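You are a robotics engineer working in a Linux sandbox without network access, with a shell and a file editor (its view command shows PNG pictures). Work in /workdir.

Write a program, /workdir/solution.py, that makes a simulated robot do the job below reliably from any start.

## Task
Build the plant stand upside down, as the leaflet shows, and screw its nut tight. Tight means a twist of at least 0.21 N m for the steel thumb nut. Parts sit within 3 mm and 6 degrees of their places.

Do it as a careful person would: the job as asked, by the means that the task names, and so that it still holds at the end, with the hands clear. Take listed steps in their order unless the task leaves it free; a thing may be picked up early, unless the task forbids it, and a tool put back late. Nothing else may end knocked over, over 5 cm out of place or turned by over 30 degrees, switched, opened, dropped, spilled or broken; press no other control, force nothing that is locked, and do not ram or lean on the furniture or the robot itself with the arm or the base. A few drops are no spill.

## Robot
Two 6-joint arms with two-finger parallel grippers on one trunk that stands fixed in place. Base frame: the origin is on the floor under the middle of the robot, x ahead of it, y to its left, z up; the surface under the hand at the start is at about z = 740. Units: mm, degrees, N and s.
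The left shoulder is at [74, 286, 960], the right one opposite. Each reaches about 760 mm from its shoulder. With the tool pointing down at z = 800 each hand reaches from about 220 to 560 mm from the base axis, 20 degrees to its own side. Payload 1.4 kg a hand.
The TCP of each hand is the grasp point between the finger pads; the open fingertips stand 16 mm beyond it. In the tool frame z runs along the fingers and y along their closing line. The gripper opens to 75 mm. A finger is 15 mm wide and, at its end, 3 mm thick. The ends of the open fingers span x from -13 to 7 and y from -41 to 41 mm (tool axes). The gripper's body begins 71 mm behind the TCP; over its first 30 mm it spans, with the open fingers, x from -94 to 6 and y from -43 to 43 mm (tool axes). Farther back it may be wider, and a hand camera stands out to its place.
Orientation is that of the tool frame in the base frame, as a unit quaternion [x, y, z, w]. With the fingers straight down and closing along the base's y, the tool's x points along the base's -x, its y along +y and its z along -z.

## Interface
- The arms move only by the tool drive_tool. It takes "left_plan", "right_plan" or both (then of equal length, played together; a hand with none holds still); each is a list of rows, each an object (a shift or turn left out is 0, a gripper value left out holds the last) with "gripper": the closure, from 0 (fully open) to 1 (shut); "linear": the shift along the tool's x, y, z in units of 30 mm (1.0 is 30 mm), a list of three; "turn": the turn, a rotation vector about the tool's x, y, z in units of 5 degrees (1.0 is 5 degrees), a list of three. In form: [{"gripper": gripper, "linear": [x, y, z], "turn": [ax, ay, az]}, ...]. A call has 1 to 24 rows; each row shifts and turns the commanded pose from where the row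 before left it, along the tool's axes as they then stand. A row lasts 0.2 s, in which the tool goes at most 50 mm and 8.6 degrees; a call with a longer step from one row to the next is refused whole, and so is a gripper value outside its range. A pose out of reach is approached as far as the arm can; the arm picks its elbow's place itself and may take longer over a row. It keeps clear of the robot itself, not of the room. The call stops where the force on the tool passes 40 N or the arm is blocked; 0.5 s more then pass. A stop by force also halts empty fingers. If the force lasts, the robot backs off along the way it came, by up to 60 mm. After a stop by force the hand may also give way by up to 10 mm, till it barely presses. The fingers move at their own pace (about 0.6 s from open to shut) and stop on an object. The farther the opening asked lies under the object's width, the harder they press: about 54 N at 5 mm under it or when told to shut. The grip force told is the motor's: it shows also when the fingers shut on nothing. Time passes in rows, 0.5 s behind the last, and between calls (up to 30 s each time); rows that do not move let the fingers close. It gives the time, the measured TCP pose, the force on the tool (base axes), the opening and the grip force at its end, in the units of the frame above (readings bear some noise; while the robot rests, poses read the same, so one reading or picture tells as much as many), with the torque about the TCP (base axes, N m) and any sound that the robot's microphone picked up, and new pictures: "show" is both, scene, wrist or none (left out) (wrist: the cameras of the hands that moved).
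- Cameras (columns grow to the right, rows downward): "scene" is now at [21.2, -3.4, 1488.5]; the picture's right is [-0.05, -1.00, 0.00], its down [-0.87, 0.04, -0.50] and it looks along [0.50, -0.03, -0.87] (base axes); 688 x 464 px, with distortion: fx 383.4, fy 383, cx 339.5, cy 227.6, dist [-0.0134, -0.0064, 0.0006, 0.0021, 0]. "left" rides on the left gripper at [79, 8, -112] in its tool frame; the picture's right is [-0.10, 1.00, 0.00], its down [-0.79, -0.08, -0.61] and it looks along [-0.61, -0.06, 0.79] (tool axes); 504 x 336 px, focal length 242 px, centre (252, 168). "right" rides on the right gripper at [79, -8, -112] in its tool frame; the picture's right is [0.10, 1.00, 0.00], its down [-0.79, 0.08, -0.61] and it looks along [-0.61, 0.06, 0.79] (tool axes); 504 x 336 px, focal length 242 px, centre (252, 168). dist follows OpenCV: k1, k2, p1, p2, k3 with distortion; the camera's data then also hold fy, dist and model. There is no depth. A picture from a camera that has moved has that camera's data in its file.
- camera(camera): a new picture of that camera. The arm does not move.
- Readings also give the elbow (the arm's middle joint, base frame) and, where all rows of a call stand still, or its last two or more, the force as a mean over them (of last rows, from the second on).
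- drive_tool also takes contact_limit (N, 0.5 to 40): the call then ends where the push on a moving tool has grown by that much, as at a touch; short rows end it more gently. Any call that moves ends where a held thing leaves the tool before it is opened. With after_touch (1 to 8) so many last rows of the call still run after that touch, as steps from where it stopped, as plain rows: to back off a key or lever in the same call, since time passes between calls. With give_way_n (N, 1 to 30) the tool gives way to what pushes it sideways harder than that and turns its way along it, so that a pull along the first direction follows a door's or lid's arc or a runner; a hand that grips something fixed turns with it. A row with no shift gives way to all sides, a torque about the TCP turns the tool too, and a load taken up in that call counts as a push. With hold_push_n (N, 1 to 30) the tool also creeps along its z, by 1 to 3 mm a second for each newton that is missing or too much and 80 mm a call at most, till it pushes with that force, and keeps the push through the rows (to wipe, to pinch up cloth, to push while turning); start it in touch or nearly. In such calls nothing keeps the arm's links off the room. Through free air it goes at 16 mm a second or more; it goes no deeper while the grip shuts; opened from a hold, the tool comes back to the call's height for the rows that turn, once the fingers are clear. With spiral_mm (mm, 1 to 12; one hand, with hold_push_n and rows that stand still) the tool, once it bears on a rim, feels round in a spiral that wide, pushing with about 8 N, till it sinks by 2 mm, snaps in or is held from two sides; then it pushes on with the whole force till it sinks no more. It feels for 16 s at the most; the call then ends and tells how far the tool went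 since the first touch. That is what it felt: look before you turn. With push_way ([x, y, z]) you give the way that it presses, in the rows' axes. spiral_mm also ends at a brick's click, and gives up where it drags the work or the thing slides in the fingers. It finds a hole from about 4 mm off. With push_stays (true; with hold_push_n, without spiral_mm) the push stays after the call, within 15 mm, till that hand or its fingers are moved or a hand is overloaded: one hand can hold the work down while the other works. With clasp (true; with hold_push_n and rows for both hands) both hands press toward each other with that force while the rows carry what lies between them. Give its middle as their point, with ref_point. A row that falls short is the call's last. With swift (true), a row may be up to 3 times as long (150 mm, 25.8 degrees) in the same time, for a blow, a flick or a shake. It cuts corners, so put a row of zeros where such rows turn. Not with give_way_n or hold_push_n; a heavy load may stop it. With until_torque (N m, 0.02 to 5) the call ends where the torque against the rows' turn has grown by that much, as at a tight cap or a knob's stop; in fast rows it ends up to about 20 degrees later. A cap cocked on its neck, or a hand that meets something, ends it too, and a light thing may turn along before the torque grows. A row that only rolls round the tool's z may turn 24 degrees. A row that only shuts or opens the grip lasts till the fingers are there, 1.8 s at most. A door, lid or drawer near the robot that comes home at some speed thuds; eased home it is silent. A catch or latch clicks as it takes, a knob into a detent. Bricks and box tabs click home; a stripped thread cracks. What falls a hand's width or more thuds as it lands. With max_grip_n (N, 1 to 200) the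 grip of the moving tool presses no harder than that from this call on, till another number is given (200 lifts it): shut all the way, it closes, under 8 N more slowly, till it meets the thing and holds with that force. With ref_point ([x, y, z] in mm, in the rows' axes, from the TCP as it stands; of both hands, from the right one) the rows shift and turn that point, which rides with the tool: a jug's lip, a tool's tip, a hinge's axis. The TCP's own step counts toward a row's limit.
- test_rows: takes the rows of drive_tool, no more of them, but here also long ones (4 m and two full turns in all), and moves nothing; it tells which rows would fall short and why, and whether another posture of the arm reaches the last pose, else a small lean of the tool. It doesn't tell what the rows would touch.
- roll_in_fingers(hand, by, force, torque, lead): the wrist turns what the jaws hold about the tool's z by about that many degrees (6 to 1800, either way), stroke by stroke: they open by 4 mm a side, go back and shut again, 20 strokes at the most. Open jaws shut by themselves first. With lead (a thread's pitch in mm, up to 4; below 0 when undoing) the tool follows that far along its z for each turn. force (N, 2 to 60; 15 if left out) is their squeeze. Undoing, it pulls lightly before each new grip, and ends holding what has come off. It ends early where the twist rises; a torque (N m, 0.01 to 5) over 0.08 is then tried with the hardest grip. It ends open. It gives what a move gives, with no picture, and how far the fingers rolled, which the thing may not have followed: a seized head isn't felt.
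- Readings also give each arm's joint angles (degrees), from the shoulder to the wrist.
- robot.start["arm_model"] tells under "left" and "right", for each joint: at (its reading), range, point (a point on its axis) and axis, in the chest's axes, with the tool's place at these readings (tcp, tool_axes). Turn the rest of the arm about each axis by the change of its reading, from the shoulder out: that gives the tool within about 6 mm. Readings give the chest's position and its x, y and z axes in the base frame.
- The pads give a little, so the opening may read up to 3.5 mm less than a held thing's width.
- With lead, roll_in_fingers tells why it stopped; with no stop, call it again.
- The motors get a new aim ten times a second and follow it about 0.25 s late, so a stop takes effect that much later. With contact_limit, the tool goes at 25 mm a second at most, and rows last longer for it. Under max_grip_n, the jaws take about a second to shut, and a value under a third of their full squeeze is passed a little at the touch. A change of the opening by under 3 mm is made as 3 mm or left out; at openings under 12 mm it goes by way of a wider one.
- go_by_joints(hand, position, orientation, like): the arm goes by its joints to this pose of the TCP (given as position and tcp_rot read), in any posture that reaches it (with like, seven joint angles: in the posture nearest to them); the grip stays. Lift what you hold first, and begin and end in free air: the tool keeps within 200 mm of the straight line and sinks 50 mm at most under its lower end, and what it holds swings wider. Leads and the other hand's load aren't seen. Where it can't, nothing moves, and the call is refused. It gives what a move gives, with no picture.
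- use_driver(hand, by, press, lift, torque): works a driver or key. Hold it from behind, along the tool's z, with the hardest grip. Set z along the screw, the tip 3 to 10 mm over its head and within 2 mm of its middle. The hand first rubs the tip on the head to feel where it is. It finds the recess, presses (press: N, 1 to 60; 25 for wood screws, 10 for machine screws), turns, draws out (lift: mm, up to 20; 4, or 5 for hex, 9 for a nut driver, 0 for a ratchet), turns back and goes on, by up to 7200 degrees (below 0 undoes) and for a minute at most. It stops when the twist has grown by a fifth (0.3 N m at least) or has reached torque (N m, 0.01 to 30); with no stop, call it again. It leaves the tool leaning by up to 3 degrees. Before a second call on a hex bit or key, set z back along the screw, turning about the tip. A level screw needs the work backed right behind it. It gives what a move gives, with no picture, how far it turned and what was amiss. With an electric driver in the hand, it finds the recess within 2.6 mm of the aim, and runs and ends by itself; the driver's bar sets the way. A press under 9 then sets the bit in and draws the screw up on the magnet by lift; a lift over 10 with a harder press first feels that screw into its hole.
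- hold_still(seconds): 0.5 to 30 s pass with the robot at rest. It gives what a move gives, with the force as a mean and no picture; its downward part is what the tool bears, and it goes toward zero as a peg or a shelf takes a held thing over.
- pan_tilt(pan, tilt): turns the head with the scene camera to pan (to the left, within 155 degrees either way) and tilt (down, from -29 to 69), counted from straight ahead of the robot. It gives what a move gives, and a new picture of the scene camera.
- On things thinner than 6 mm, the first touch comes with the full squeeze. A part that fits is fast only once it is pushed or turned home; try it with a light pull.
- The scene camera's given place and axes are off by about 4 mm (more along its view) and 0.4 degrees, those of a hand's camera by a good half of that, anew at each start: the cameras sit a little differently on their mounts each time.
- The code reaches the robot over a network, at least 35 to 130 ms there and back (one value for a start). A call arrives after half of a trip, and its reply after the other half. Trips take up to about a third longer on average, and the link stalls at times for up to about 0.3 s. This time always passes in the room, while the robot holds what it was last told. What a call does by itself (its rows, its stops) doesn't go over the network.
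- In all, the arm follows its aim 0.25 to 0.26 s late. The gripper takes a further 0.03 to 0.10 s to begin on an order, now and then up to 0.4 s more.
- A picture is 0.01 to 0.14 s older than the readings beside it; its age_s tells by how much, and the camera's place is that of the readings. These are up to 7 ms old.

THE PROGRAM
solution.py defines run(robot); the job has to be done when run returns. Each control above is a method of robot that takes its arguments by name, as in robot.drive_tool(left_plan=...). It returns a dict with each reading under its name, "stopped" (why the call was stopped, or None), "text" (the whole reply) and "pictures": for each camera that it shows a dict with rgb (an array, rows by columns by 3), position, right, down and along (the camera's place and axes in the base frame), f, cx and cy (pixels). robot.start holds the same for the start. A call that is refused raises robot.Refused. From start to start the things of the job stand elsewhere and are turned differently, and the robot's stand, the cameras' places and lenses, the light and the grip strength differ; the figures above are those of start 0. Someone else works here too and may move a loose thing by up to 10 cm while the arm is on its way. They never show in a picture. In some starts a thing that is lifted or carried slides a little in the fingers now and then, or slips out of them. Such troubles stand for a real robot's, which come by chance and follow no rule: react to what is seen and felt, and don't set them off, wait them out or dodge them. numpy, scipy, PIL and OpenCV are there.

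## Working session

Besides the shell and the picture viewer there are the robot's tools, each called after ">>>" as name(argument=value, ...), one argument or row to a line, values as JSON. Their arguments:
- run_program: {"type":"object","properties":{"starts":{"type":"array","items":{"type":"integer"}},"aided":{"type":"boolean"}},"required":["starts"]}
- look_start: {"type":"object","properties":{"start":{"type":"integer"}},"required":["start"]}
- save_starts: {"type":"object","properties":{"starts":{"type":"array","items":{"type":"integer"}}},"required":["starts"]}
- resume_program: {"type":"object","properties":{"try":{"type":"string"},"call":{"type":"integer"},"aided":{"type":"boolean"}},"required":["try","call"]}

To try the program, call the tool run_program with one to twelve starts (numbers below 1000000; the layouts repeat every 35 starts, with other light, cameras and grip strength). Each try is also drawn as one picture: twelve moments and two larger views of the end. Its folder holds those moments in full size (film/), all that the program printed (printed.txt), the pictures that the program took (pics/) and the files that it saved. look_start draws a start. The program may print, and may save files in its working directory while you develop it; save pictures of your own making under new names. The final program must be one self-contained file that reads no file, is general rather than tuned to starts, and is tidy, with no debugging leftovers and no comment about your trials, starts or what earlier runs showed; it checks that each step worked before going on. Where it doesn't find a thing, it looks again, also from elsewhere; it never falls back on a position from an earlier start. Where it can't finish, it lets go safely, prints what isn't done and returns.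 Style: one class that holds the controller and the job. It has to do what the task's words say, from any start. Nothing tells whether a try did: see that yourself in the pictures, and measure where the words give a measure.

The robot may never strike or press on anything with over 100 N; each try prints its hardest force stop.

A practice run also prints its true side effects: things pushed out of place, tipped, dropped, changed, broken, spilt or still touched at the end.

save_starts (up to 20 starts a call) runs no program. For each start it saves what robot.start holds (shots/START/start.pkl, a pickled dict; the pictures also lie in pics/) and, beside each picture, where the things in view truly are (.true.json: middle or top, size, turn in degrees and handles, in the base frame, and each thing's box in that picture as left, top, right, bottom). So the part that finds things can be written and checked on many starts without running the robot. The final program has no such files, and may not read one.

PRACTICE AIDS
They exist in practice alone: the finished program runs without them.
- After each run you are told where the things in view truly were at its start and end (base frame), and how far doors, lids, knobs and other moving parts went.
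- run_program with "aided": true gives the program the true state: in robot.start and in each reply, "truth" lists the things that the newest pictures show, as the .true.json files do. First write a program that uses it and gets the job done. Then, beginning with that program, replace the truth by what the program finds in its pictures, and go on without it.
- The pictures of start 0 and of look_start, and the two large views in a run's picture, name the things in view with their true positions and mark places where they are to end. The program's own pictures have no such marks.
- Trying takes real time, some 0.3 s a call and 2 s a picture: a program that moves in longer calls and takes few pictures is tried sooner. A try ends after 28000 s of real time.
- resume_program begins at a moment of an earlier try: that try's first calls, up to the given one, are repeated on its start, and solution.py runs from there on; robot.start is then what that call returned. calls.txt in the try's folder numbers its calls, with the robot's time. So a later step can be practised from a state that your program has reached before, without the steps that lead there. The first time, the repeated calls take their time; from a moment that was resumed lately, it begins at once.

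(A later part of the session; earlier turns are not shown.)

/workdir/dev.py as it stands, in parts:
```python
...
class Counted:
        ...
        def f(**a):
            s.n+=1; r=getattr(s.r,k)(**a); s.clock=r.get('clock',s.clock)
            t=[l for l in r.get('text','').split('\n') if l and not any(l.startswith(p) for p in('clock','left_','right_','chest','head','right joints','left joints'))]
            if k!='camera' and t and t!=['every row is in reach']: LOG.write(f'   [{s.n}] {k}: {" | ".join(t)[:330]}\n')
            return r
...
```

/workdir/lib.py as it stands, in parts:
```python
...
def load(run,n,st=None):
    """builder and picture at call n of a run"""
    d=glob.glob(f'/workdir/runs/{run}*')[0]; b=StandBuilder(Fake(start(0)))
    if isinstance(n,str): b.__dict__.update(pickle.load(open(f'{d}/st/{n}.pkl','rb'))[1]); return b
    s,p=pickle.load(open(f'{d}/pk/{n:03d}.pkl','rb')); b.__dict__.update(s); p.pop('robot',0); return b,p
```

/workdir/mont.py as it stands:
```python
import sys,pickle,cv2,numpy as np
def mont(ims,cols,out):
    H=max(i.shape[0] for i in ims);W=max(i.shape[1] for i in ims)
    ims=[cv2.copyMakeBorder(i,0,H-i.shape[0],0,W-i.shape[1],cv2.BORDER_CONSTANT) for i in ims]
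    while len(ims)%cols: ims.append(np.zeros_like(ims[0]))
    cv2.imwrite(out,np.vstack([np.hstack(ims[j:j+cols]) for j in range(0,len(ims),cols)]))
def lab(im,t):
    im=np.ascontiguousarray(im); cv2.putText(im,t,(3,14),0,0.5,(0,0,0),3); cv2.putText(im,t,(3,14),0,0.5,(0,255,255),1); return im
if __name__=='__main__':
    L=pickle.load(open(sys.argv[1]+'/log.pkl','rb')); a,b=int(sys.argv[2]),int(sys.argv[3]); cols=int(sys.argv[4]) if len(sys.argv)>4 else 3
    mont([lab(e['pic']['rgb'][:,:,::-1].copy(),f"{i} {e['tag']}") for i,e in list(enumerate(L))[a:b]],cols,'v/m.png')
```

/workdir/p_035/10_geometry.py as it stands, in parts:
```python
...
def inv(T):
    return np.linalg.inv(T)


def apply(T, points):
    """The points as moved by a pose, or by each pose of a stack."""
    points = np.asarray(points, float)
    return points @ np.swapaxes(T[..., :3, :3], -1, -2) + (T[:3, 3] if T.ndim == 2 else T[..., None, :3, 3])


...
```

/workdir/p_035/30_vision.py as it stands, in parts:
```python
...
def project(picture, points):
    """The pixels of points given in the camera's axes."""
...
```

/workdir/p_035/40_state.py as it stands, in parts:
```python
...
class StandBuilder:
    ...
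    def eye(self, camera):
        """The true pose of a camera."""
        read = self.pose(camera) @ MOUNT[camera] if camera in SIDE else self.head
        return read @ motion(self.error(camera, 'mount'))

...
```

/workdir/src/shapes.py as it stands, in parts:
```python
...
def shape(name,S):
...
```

>>> run_program(
  starts=[210,211,212,213,214,215,216,217,218,222],
)

```text
start 210: the program ran to its end; ended at 548 s after 393 calls; force stops 0; side effects: none; picture: runs/036_start210/film.png
truly, at the start (base frame, mm): round stand top middle [475.0, -70.0, 839.0], turned -90.0 degrees; maple cleat middle [290.0, -24.0, 761.0], turned -125.0 degrees; turned pillar middle [392.0, 184.0, 815.0], turned 80.0 degrees; curved walnut leg middle [459.0, -240.0, 810.0], turned 0.0 degrees; curved walnut leg middle [459.0, -296.0, 810.0], turned 0.0 degrees; curved walnut leg middle [459.0, -352.0, 810.0], turned 0.0 degrees; curved walnut leg middle [459.0, -408.0, 810.0], turned 0.0 degrees; brass leg plate middle [538.0, 86.0, 758.0], turned -5.0 degrees; steel thumb nut middle [360.0, 305.0, 760.0], turned -73.0 degrees; leg holder middle [434.0, -324.0, 768.0], turned -90.0 degrees; plant stand board middle [435.0, -70.0, 746.0], turned -90.0 degrees; pillar holder middle [515.0, 220.0, 763.0], turned -90.0 degrees
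truly, at the end (base frame, mm): round stand top middle [367.0, -17.0, 839.0], turned 45.0 degrees; maple cleat middle [367.0, -16.0, 777.0], turned 46.0 degrees; turned pillar middle [367.0, -17.0, 833.0], turned -135.0 degrees; curved walnut leg middle [321.0, 29.0, 904.0], turned 135.0 degrees; curved walnut leg middle [322.0, -62.0, 904.0], turned -135.0 degrees; curved walnut leg middle [413.0, 29.0, 904.0], turned 45.0 degrees; curved walnut leg middle [522.0, -296.0, 771.0], turned -14.0 degrees; brass leg plate middle [538.0, 86.0, 758.0], turned -5.0 degrees; steel thumb nut middle [360.0, 305.0, 760.0], turned -72.0 degrees; leg holder middle [434.0, -325.0, 768.0], turned -90.0 degrees; pillar holder middle [515.0, 220.0, 763.0], turned -90.0 degrees
Stopped: the leg4 is not found. Not fitted: leg4, plate, nut. The nut is not tight.
fitted ['cleat', 'pillar', 'leg1', 'leg2', 'leg3'] real 681s cpu 72s

start 211: the program ran to its end; ended at 571 s after 392 calls; force stops 0; side effects: none; picture: runs/036_start211/film.png
truly, at the start (base frame, mm): round stand top middle [527.0, -132.0, 839.0], turned -89.0 degrees; maple cleat middle [362.0, -39.0, 761.0], turned -89.0 degrees; turned pillar middle [495.0, 291.0, 803.0], turned 13.0 degrees; curved walnut leg middle [514.0, -302.0, 810.0], turned 1.0 degrees; curved walnut leg middle [515.0, -358.0, 810.0], turned 1.0 degrees; curved walnut leg middle [515.0, -414.0, 810.0], turned 1.0 degrees; curved walnut leg middle [516.0, -470.0, 810.0], turned 1.0 degrees; brass leg plate middle [588.0, 37.0, 758.0], turned -110.0 degrees; steel thumb nut middle [467.0, 123.0, 760.0], turned -59.0 degrees; leg holder middle [490.0, -387.0, 768.0], turned -89.0 degrees; pillar holder middle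 [563.0, 158.0, 763.0], turned -89.0 degrees; plant stand board middle [487.0, -133.0, 746.0], turned -89.0 degrees
truly, at the end (base frame, mm): round stand top middle [391.0, -133.0, 839.0], turned -180.0 degrees; maple cleat middle [391.0, -133.0, 777.0], turned -180.0 degrees; turned pillar middle [391.0, -133.0, 833.0], turned -90.0 degrees; curved walnut leg middle [456.0, -132.0, 904.0], turned 0.0 degrees; curved walnut leg middle [687.0, -346.0, 755.0], turned -39.0 degrees; curved walnut leg middle [392.0, -197.0, 904.0], turned -90.0 degrees; curved walnut leg middle [391.0, -68.0, 904.0], turned 90.0 degrees; brass leg plate middle [588.0, 37.0, 758.0], turned -110.0 degrees; steel thumb nut middle [467.0, 123.0, 760.0], turned -59.0 degrees; leg holder middle [490.0, -386.0, 768.0], turned -89.0 degrees
Stopped: the leg2 is not found. Not fitted: leg2, plate, nut. The nut is not tight.
fitted ['cleat', 'pillar', 'leg1', 'leg3', 'leg4'] real 641s cpu 67s

start 212: the program ran to its end; ended at 1090 s after 756 calls; force stops 0; side effects: none; picture: runs/036_start212/film.png
truly, at the start (base frame, mm): round stand top middle [408.0, 170.0, 839.0], turned 179.0 degrees; maple cleat middle [322.0, 342.0, 761.0], turned 107.0 degrees; turned pillar middle [523.0, 404.0, 815.0], turned -71.0 degrees; curved walnut leg middle [502.0, -141.0, 810.0], turned 0.0 degrees; curved walnut leg middle [502.0, -197.0, 810.0], turned 0.0 degrees; curved walnut leg middle [502.0, -253.0, 810.0], turned 0.0 degrees; curved walnut leg middle [502.0, -309.0, 810.0], turned 0.0 degrees; brass leg plate middle [549.0, 199.0, 758.0], turned -90.0 degrees; steel thumb nut middle [423.0, 411.0, 760.0], turned -17.0 degrees; plant stand board middle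 [478.0, 29.0, 746.0], turned -90.0 degrees; pillar holder middle [559.0, 319.0, 763.0], turned -90.0 degrees; leg holder middle [477.0, -225.0, 768.0], turned -90.0 degrees
truly, at the end (base frame, mm): round stand top middle [433.0, 23.0, 839.0], turned 86.0 degrees; maple cleat middle [433.0, 23.0, 777.0], turned -94.0 degrees; turned pillar middle [433.0, 23.0, 833.0], turned 174.0 degrees; curved walnut leg middle [427.0, -42.0, 904.0], turned -96.0 degrees; curved walnut leg middle [498.0, 16.0, 904.0], turned -6.0 degrees; curved walnut leg middle [369.0, 30.0, 904.0], turned 174.0 degrees; curved walnut leg middle [440.0, 87.0, 904.0], turned 84.0 degrees; brass leg plate middle [433.0, 23.0, 903.0], turned -162.0 degrees; steel thumb nut middle [433.0, 23.0, 917.0], turned -62.0 degrees; leg holder middle [477.0, -225.0, 768.0], turned -90.0 degrees; pillar holder middle [559.0, 319.0, 763.0], turned -90.0 degrees
The stand is built, and its nut took a twist of 0.36 N m.
fitted ['cleat', 'pillar', 'leg1', 'leg2', 'leg3', 'leg4', 'plate', 'nut'] real 1601s cpu 105s

start 213: the program ran to its end; ended at 1150 s after 789 calls; force stops 0; side effects: none; picture: runs/036_start213/film.png
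truly, at the start (base frame, mm): round stand top middle [309.0, -13.0, 839.0], turned 109.0 degrees; maple cleat middle [234.0, 193.0, 761.0], turned 6.0 degrees; turned pillar middle [424.0, 371.0, 815.0], turned 72.0 degrees; curved walnut leg middle [417.0, -175.0, 810.0], turned 3.0 degrees; curved walnut leg middle [421.0, -231.0, 810.0], turned 3.0 degrees; curved walnut leg middle [424.0, -287.0, 810.0], turned 3.0 degrees; curved walnut leg middle [427.0, -343.0, 810.0], turned 3.0 degrees; brass leg plate middle [521.0, 17.0, 758.0], turned 66.0 degrees; steel thumb nut middle [269.0, 338.0, 760.0], turned -119.0 degrees; plant stand board middle [383.0, -7.0, 746.0], turned -87.0 degrees; leg holder middle [397.0, -260.0, 768.0], turned -87.0 degrees; pillar holder middle [446.0, 287.0, 763.0], turned -87.0 degrees; plant stand leaflet middle [695.0, -27.0, 873.0], turned -89.0 degrees
truly, at the end (base frame, mm): round stand top middle [321.0, -22.0, 839.0], turned -64.0 degrees; maple cleat middle [321.0, -22.0, 777.0], turned -65.0 degrees; turned pillar middle [321.0, -22.0, 833.0], turned -156.0 degrees; curved walnut leg middle [347.0, -81.0, 904.0], turned -66.0 degrees; curved walnut leg middle [262.0, -48.0, 904.0], turned -156.0 degrees; curved walnut leg middle [380.0, 5.0, 904.0], turned 24.0 degrees; curved walnut leg middle [294.0, 37.0, 904.0], turned 114.0 degrees; brass leg plate middle [321.0, -22.0, 903.0], turned -13.0 degrees; steel thumb nut middle [321.0, -22.0, 917.0], turned 8.0 degrees; leg holder middle [397.0, -261.0, 768.0], turned -87.0 degrees; pillar holder middle [446.0, 288.0, 763.0], turned -87.0 degrees
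The stand is built, and its nut took a twist of 0.35 N m.
fitted ['cleat', 'pillar', 'leg1', 'leg2', 'leg3', 'leg4', 'plate', 'nut'] real 1695s cpu 115s

start 214: the program ran to its end; ended at 1066 s after 722 calls; force stops 0; side effects: none; picture: runs/036_start214/film.png
truly, at the start (base frame, mm): round stand top middle [425.0, 80.0, 839.0], turned -90.0 degrees; maple cleat middle [264.0, 267.0, 761.0], turned -180.0 degrees; turned pillar middle [347.0, 347.0, 775.0], turned 10.0 degrees; curved walnut leg middle [409.0, -90.0, 810.0], turned 0.0 degrees; curved walnut leg middle [409.0, -146.0, 810.0], turned 0.0 degrees; curved walnut leg middle [409.0, -202.0, 810.0], turned 0.0 degrees; curved walnut leg middle [409.0, -258.0, 810.0], turned 0.0 degrees; brass leg plate middle [533.0, 266.0, 758.0], turned -85.0 degrees; steel thumb nut middle [396.0, 496.0, 748.0], turned -96.0 degrees; plant stand board middle [385.0, 80.0, 746.0], turned -90.0 degrees; pillar holder middle [465.0, 370.0, 763.0], turned -90.0 degrees; leg holder middle [384.0, -174.0, 768.0], turned -90.0 degrees; plant stand leaflet middle [685.0, 55.0, 873.0], turned -89.0 degrees
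truly, at the end (base frame, mm): round stand top middle [277.0, 56.0, 839.0], turned 19.0 degrees; maple cleat middle [277.0, 56.0, 777.0], turned 19.0 degrees; turned pillar middle [277.0, 56.0, 833.0], turned -161.0 degrees; curved walnut leg middle [216.0, 35.0, 904.0], turned -161.0 degrees; curved walnut leg middle [256.0, 117.0, 904.0], turned 109.0 degrees; curved walnut leg middle [298.0, -5.0, 904.0], turned -71.0 degrees; curved walnut leg middle [338.0, 77.0, 904.0], turned 19.0 degrees; brass leg plate middle [276.0, 56.0, 903.0], turned -139.0 degrees; steel thumb nut middle [277.0, 56.0, 917.0], turned 47.0 degrees; pillar holder middle [465.0, 370.0, 763.0], turned -90.0 degrees; leg holder middle [384.0, -174.0, 768.0], turned -90.0 degrees
The stand is built, and its nut took a twist of 0.41 N m.
fitted ['cleat', 'pillar', 'leg1', 'leg2', 'leg3', 'leg4', 'plate', 'nut'] real 1548s cpu 106s

start 215: the program ran to its end; ended at 660 s after 420 calls; force stops 0; side effects: none; picture: runs/036_start215/film.png
truly, at the start (base frame, mm): round stand top middle [525.0, 80.0, 839.0], turned -90.0 degrees; maple cleat middle [399.0, 293.0, 761.0], turned 29.0 degrees; curved walnut leg middle [509.0, -90.0, 810.0], turned 0.0 degrees; curved walnut leg middle [509.0, -146.0, 810.0], turned 0.0 degrees; curved walnut leg middle [509.0, -202.0, 810.0], turned 0.0 degrees; curved walnut leg middle [509.0, -258.0, 810.0], turned 0.0 degrees; brass leg plate middle [605.0, 246.0, 758.0], turned -56.0 degrees; steel thumb nut middle [510.0, 496.0, 748.0], turned -80.0 degrees; plant stand board middle [485.0, 80.0, 746.0], turned -90.0 degrees; pillar holder middle [565.0, 370.0, 763.0], turned -90.0 degrees; leg holder middle [484.0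, -174.0, 768.0], turned -90.0 degrees
truly, at the end (base frame, mm): round stand top middle [372.0, 30.0, 839.0], turned -15.0 degrees; maple cleat middle [372.0, 30.0, 777.0], turned -15.0 degrees; turned pillar middle [372.0, 30.0, 833.0], turned -106.0 degrees; curved walnut leg middle [310.0, 47.0, 904.0], turned 164.0 degrees; curved walnut leg middle [574.0, -105.0, 771.0], turned -69.0 degrees; curved walnut leg middle [389.0, 92.0, 904.0], turned 75.0 degrees; curved walnut leg middle [434.0, 12.0, 904.0], turned -16.0 degrees; brass leg plate middle [605.0, 246.0, 758.0], turned -56.0 degrees; steel thumb nut middle [510.0, 496.0, 748.0], turned -80.0 degrees; pillar holder middle [565.0, 370.0, 763.0], turned -90.0 degrees; leg holder middle [484.0, -175.0, 768.0], turned -90.0 degrees
Stopped: the leg2 is not found. Not fitted: leg2, plate, nut. The nut is not tight.
fitted ['cleat', 'pillar', 'leg1', 'leg3', 'leg4'] real 725s cpu 95s

start 216: the program ran to its end; ended at 1079 s after 714 calls; force stops 0; side effects: none; picture: runs/036_start216/film.png
truly, at the start (base frame, mm): round stand top middle [428.0, 40.0, 839.0], turned -90.0 degrees; maple cleat middle [289.0, 215.0, 761.0], turned -114.0 degrees; turned pillar middle [457.0, 552.0, 763.0], turned 60.0 degrees; curved walnut leg middle [411.0, -130.0, 810.0], turned 0.0 degrees; curved walnut leg middle [410.0, -186.0, 810.0], turned 0.0 degrees; curved walnut leg middle [410.0, -242.0, 810.0], turned 0.0 degrees; curved walnut leg middle [409.0, -298.0, 810.0], turned 0.0 degrees; brass leg plate middle [498.0, 219.0, 758.0], turned 63.0 degrees; steel thumb nut middle [264.0, 382.0, 760.0], turned -124.0 degrees; plant stand board middle [388.0, 41.0, 746.0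], turned -90.0 degrees; leg holder middle [385.0, -213.0, 768.0], turned -90.0 degrees; pillar holder middle [470.0, 330.0, 763.0], turned -90.0 degrees; plant stand leaflet middle [689.0, 116.0, 873.0], turned -89.0 degrees
truly, at the end (base frame, mm): round stand top middle [293.0, 27.0, 839.0], turned 105.0 degrees; maple cleat middle [293.0, 27.0, 777.0], turned 104.0 degrees; turned pillar middle [293.0, 27.0, 833.0], turned 102.0 degrees; curved walnut leg middle [230.0, 13.0, 904.0], turned -168.0 degrees; curved walnut leg middle [307.0, -36.0, 904.0], turned -78.0 degrees; curved walnut leg middle [356.0, 40.0, 904.0], turned 12.0 degrees; curved walnut leg middle [280.0, 90.0, 904.0], turned 102.0 degrees; brass leg plate middle [293.0, 27.0, 903.0], turned 0.0 degrees; steel thumb nut middle [293.0, 27.0, 917.0], turned -16.0 degrees; pillar holder middle [471.0, 330.0, 763.0], turned -90.0 degrees; leg holder middle [385.0, -213.0, 768.0], turned -90.0 degrees
The stand is built, and its nut took a twist of 0.38 N m.
fitted ['cleat', 'pillar', 'leg1', 'leg2', 'leg3', 'leg4', 'plate', 'nut'] real 1579s cpu 114s

start 217: the program ran to its end; ended at 639 s after 405 calls; force stops 0; side effects: none; picture: runs/036_start217/film.png
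truly, at the start (base frame, mm): round stand top middle [529.0, -16.0, 839.0], turned -89.0 degrees; maple cleat middle [353.0, 108.0, 761.0], turned -96.0 degrees; turned pillar middle [376.0, 335.0, 815.0], turned 36.0 degrees; curved walnut leg middle [517.0, -186.0, 810.0], turned 1.0 degrees; curved walnut leg middle [518.0, -242.0, 810.0], turned 1.0 degrees; curved walnut leg middle [519.0, -298.0, 810.0], turned 1.0 degrees; curved walnut leg middle [520.0, -354.0, 810.0], turned 1.0 degrees; brass leg plate middle [537.0, 134.0, 758.0], turned -21.0 degrees; steel thumb nut middle [355.0, 242.0, 760.0], turned 82.0 degrees; plant stand board middle [489.0, -16.0, 746.0], turned -89.0 degrees; leg holder middle [493.0, -270.0, 768.0], turned -89.0 degrees; pillar holder middle [564.0, 275.0, 763.0], turned -89.0 degrees
truly, at the end (base frame, mm): round stand top middle [392.0, -46.0, 839.0], turned -149.0 degrees; maple cleat middle [392.0, -46.0, 777.0], turned -149.0 degrees; turned pillar middle [392.0, -46.0, 833.0], turned -149.0 degrees; curved walnut leg middle [447.0, -13.0, 904.0], turned 31.0 degrees; curved walnut leg middle [426.0, -101.0, 904.0], turned -59.0 degrees; curved walnut leg middle [638.0, -142.0, 770.0], turned 57.0 degrees; curved walnut leg middle [358.0, 9.0, 904.0], turned 121.0 degrees; brass leg plate middle [537.0, 133.0, 758.0], turned -21.0 degrees; steel thumb nut middle [355.0, 242.0, 760.0], turned 82.0 degrees; leg holder middle [493.0, -270.0, 768.0], turned -89.0 degrees
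Stopped: the leg3 is not found. Not fitted: leg3, plate, nut. The nut is not tight.
fitted ['cleat', 'pillar', 'leg1', 'leg2', 'leg4'] real 766s cpu 88s

start 218: the program ran to its end; ended at 1139 s after 746 calls; force stops 0; side effects: none; picture: runs/036_start218/film.png
truly, at the start (base frame, mm): round stand top middle [475.0, -20.0, 839.0], turned -90.0 degrees; maple cleat middle [331.0, 53.0, 761.0], turned -68.0 degrees; turned pillar middle [444.0, 390.0, 769.0], turned 45.0 degrees; curved walnut leg middle [459.0, -190.0, 810.0], turned 0.0 degrees; curved walnut leg middle [459.0, -246.0, 810.0], turned 0.0 degrees; curved walnut leg middle [459.0, -302.0, 810.0], turned 0.0 degrees; curved walnut leg middle [459.0, -358.0, 810.0], turned 0.0 degrees; brass leg plate middle [541.0, 133.0, 758.0], turned 80.0 degrees; steel thumb nut middle [553.0, 357.0, 760.0], turned 43.0 degrees; leg holder middle [434.0, -274.0, 768.0], turned -90.0 degrees; plant stand board middle [435.0, -20.0, 746.0], turned -90.0 degrees; pillar holder middle [515.0, 270.0, 763.0], turned -90.0 degrees; plant stand leaflet middle [721.0, -101.0, 873.0], turned -93.0 degrees
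truly, at the end (base frame, mm): round stand top middle [366.0, -5.0, 839.0], turned -22.0 degrees; maple cleat middle [365.0, -4.0, 777.0], turned -22.0 degrees; turned pillar middle [365.0, -4.0, 833.0], turned -114.0 degrees; curved walnut leg middle [307.0, 22.0, 904.0], turned 156.0 degrees; curved walnut leg middle [392.0, 54.0, 904.0], turned 66.0 degrees; curved walnut leg middle [424.0, -31.0, 904.0], turned -24.0 degrees; curved walnut leg middle [339.0, -63.0, 904.0], turned -114.0 degrees; brass leg plate middle [366.0, -5.0, 903.0], turned 29.0 degrees; steel thumb nut middle [366.0, -5.0, 917.0], turned -99.0 degrees; leg holder middle [434.0, -274.0, 768.0], turned -90.0 degrees; pillar holder middle [515.0, 270.0, 763.0], turned -90.0 degrees
The stand is built, and its nut took a twist of 0.36 N m.
fitted ['cleat', 'pillar', 'leg1', 'leg2', 'leg3', 'leg4', 'plate', 'nut'] real 1615s cpu 118s

start 222: the program ran to its end; ended at 1260 s after 829 calls; force stops 0; side effects: none; picture: runs/036_start222/film.png
truly, at the start (base frame, mm): round stand top middle [525.0, 30.0, 839.0], turned -90.0 degrees; maple cleat middle [359.0, 234.0, 761.0], turned -1.0 degrees; turned pillar middle [585.0, 200.0, 775.0], turned 87.0 degrees; curved walnut leg middle [509.0, -140.0, 810.0], turned 0.0 degrees; curved walnut leg middle [509.0, -196.0, 810.0], turned 0.0 degrees; curved walnut leg middle [509.0, -252.0, 810.0], turned 0.0 degrees; curved walnut leg middle [509.0, -308.0, 810.0], turned 0.0 degrees; brass leg plate middle [630.0, 193.0, 758.0], turned 66.0 degrees; steel thumb nut middle [502.0, 418.0, 760.0], turned 40.0 degrees; plant stand board middle [485.0, 30.0, 746.0], turned -90.0 degrees; leg holder middle [484.0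, -224.0, 768.0], turned -90.0 degrees; pillar holder middle [565.0, 320.0, 763.0], turned -90.0 degrees
truly, at the end (base frame, mm): round stand top middle [374.0, -9.0, 839.0], turned 97.0 degrees; maple cleat middle [374.0, -9.0, 777.0], turned 97.0 degrees; turned pillar middle [374.0, -8.0, 833.0], turned 95.0 degrees; curved walnut leg middle [380.0, -73.0, 904.0], turned -85.0 degrees; curved walnut leg middle [310.0, -14.0, 904.0], turned -175.0 degrees; curved walnut leg middle [439.0, -3.0, 904.0], turned 5.0 degrees; curved walnut leg middle [369.0, 56.0, 904.0], turned 95.0 degrees; brass leg plate middle [374.0, -9.0, 903.0], turned -24.0 degrees; steel thumb nut middle [374.0, -9.0, 917.0], turned -38.0 degrees; leg holder middle [484.0, -224.0, 768.0], turned -90.0 degrees; pillar holder middle [565.0, 320.0, 763.0], turned -90.0 degrees
The stand is built, and its nut took a twist of 0.37 N m.
fitted ['cleat', 'pillar', 'leg1', 'leg2', 'leg3', 'leg4', 'plate', 'nut'] real 1726s cpu 147s
```

```bash
cd /workdir; cp -r p p_036; export OMP_NUM_THREADS=1 OPENBLAS_NUM_THREADS=1; for s in 210 211 212 213 214 215 216 217 218 222; do echo == $s; grep -E "DROPPED|PUT OFF|move part|put down|took False|enter .* False|stopped" runs/036_start$s/log.txt | cut -c1-150; done; for s in 210 211 215 217; do ls runs/036_start$s/ov | tail -22 | tr '\n' ' '; echo; done
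```

```text
== 210
[31 71s] DROPPED cleat row 3 [327.7 -23.6 857.9]
[344 459s] DROPPED leg4 row 6 [ 424.8 -157.1  888.7]
[370 508s] PUT OFF the leg4 is not found
== 211
[95 146s] DROPPED pillar row 4 [567.5 115.3 860.6]
[213 278s] DROPPED leg2 row 7 [ 535.4 -291.8 1029. ]
[244 347s] PUT OFF the leg2 is not found
== 212
[50 92s] DROPPED cleat row 5 [445.7 185.  908.5]
[386 518s] DROPPED leg4 row 3 [ 493.8 -178.1  925.3]
[479 671s] DROPPED plate row 3 [536.8 190.9 887.7]
== 213
[51 95s] DROPPED cleat row 4 [338.7 100.1 926.4]
[206 289s] DROPPED leg2 row 5 [335.7 -71.1 974.2]
[453 664s] enter leg4 False
[535 774s] DROPPED nut row 3 [385.  254.4 873.1]
== 214
[298 419s] DROPPED leg4 row 7 [466.5 -19.1 953.9]
[314 450s] move part leg4 [ 485.9 -117.9  759.6] -> [353.5 226.9 758.2] [ 0.5 -0.9  0. ]
[416 609s] DROPPED plate row 3 [500.8 135.3 887.5]
[480 698s] DROPPED nut row 4 [416.  385.6 858.3]
== 215
[67 107s] DROPPED pillar row 4 [654.6 289.  938.5]
[83 145s] move part pillar [621.6 384.5 772.6] -> [383.6 201.1 772.3] [0.5 0.9 0.1]
[247 377s] DROPPED leg2 row 6 [438.  -34.8 907.4]
[282 455s] PUT OFF the leg2 is not found
== 216
[29 60s] DROPPED cleat row 7 [ 382.5   61.8 1003.9]
[60 112s]  took False gap 70.0 
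[107 195s] DROPPED pillar row 6 [521.1 321.8 857.1]
[232 361s] DROPPED leg2 row 4 [439.  -68.  957.5]
== 217
[45 88s]  took False gap 69.9 
[110 194s] DROPPED pillar row 4 [465.7 184.7 890. ]
[280 419s] DROPPED leg3 row 8 [ 573.6 -172.9 1043.3]
[314 500s] PUT OFF the leg3 is not found
== 218
   [26] drive_tool: stopped in row 7 (left hand): the held thing left the tool; the commanded pose is now the measured one
[41 81s] DROPPED cleat row 5 [428.5 -45.7 963. ]
[97 174s] DROPPED pillar row 8 [474.3 235.8 820.8]
[338 499s] DROPPED leg4 row 7 [401.2 -60.7 912.6]
[366 564s] move part leg4 [ 480.3 -153.4  758.3] -> [327.5 147.7 758.3] [0. 1. 0.]
== 222
[59 107s] DROPPED cleat row 5 [414.5  91.2 940.3]
[119 192s]  took False gap 53.5 
[137 222s]  took False gap 52.9 
[154 254s]  took False gap 52.9 
[173 286s]  took False gap 52.9 
[190 316s]  took False gap 52.7 
[207 345s]  took False gap 53.1 
[214 359s] move part pillar [545.6 264.8 771.3] -> [416.4 154.8 771.1] [0.  1.  0.1]
[250 422s] DROPPED pillar row 7 [433.8  53.6 868.9]
[353 563s] DROPPED leg2 row 5 [446.5 -20.6 990.6]
349.jpg 351.jpg 353.jpg 357.jpg 359.jpg 362.jpg 364.jpg 366.jpg 368.jpg 370.jpg 371.jpg 372.jpg 373.jpg 375.jpg 377.jpg 380.jpg 382.jpg 385.jpg 387.jpg 389.jpg 391.jpg 393.jpg 
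318.jpg 321.jpg 324.jpg 325.jpg 350.jpg 351.jpg 356.jpg 357.jpg 358.jpg 360.jpg 362.jpg 366.jpg 369.jpg 372.jpg 375.jpg 378.jpg 381.jpg 383.jpg 385.jpg 387.jpg 390.jpg 392.jpg 
362.jpg 365.jpg 366.jpg 381.jpg 382.jpg 385.jpg 387.jpg 389.jpg 391.jpg 393.jpg 395.jpg 397.jpg 399.jpg 403.jpg 405.jpg 407.jpg 409.jpg 412.jpg 414.jpg 416.jpg 418.jpg 420.jpg 
330.jpg 332.jpg 335.jpg 336.jpg 347.jpg 348.jpg 371.jpg 372.jpg 376.jpg 377.jpg 378.jpg 380.jpg 384.jpg 387.jpg 390.jpg 392.jpg 394.jpg 397.jpg 399.jpg 401.jpg 403.jpg 405.jpg 
```

```bash
cd /workdir; export OMP_NUM_THREADS=1 OPENBLAS_NUM_THREADS=1; cat > w5.py <<'E'
from lib import *
ims=[]
for s,at in ((210,(522,-296,771)),(211,(687,-346,755)),(215,(574,-105,771)),(217,(638,-142,770))):
    run=f'036_start{s}'; ks=sorted(int(f[:-4]) for f in os.listdir(f'runs/{run}/pk'))[-22:]; got=[]
    for n in ks:
        b,p=load(run,n); v=apply(inv(b.eye(p['camera'])),np.array(at,float))
        if v[2]<50: continue
        u=project(p,v[None])[0]; H,W=p['rgb'].shape[:2]
        if 30<u[0]<W-30 and 30<u[1]<H*(1 if p['camera']=='scene' else .7)-20: got.append((p['camera']=='scene',v[2],n,p,u))
    got.sort(key=lambda g:g[:3]); pick=[g for g in got if not g[0]][:2]+[g for g in got if g[0]][-1:]
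    for _,z,n,p,u in pick:
        r=int(110*p['f']/z); im=np.pad(p['rgb'][:,:,::-1],((r,r),(r,r),(0,0)))[int(u[1]):int(u[1])+2*r,int(u[0]):int(u[0])+2*r]
        ims.append(lab(cv2.resize((255*(im/255.)**.75).astype(np.uint8),(330,330),interpolation=cv2.INTER_CUBIC),f'{s} {n} {p["camera"]} {z:.0f}'))
    ims+= [np.zeros((330,330,3),np.uint8)]*(3-len(pick))
cv2.imwrite('v/m.png',np.vstack([np.hstack(ims[i:i+6]) for i in (0,6)]))
E
python w5.py; grep -E "^\[(11[0-9]|12[0-9]|13[0-7]) " runs/036_start222/log.txt | cut -c1-170 | head -20; grep -B6 -A3 "took False" runs/036_start216/log.txt | cut -c1-170
```

```text
[112 183s] look left doubt 0.4 board:0.59/23/1 socket:0.55/128/8 top:0.50/54/10 WIDE-top:0.52/55/0 cleat:0.80/39/1 pillar:0.70/361/2 plate:0.71/110/1 
[114 185s] look left doubt 0.4 board:0.60/13/5 socket:0.58/127/1 top:0.56/70/4 pillar:0.65/375/2 plate:0.70/99/3 
[119 192s]  took False gap 53.5 
[121 196s] look scene  board:0.71/164/0 rack:0.80/299/0 socket:0.81/134/0 top:0.67/205/1 cleat:0.95/113/0 pillar:0.71/144/3 leg1:0.58/71/0 leg2:0.56/73/0 leg3:0.53/72/0 W
[124 202s] look left doubt 0.5 board:0.79/49/0 socket:0.75/158/2 plate:0.80/54/0 
[124 202s] find pillar True [586.6 268.7 771.7] yaw -94 tilt 87 pillar:0.76/344/0
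[126 207s] look left doubt 0.5 board:0.80/36/0 rack:0.67/73/1 top:0.58/252/1 cleat:0.77/91/3 leg1:0.50/26/0 plate:0.68/93/1 
[126 207s] find pillar True [586.5 269.  772. ] yaw -89 tilt 87 pillar:0.66/313/0
[126 207s] locate pillar True
[126 207s] take pillar left lean 80 [-6.2 -1.7 61.1]
[129 213s] look left doubt 0.4 board:0.55/24/0 socket:0.52/97/2 top:0.61/70/7 cleat:0.82/49/2 pillar:0.72/379/1 plate:0.72/115/1 
[131 215s] look left doubt 0.4 board:0.61/12/0 socket:0.57/116/2 top:0.54/77/0 WIDE-top:0.54/76/0 cleat:0.73/17/3 pillar:0.65/410/1 plate:0.66/100/0 
[137 222s]  took False gap 52.9 
[44 91s] look left doubt 0.5 board:0.84/54/0 rack:0.93/132/2 top:0.80/273/2 leg1:0.81/144/0 leg2:0.76/119/0 leg3:0.73/72/0 leg4:0.77/24/0 plate:0.91/52/0 
[48 95s]  took True gap 6.9 [ 0.9  0.   1.1 -0.   0.3 -0.1]
[57 107s] look left doubt 0.6 board:0.86/58/1 rack:0.89/139/0 top:0.79/247/2 leg1:0.81/91/0 leg2:0.75/50/1 leg3:0.78/28/0 
[57 107s]  stand at [431.3  46.7 751.6] 30
[57 107s] take cleat left lean 5 [-12.9   0.   19.7]
[60 112s] look left doubt 0.4 board:0.92/55/1 top:0.58/225/1 cleat:0.13/223/1 WIDE-cleat:0.13/224/1 plate:0.95/43/2 MISSED cleat
[60 112s]  took False gap 70.0 
[62 116s] look scene  board:0.79/201/1 rack:0.90/339/0 socket:0.85/152/1 top:0.76/207/1 cleat:0.27/119/1 WIDE-cleat:0.28/119/0 pillar:0.76/107/0 leg1:0.87/78/0 leg2:0.83/
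[62 116s] find cleat True [349.1 150.9 751.3] yaw 166 tilt 1 cleat:0.77/113/1
[64 120s] look left doubt 0.4 board:0.92/46/0 rack:0.79/81/1 socket:0.94/61/2 top:0.68/211/3 leg3:0.83/20/0 leg4:0.75/30/0 plate:0.95/109/3 
```

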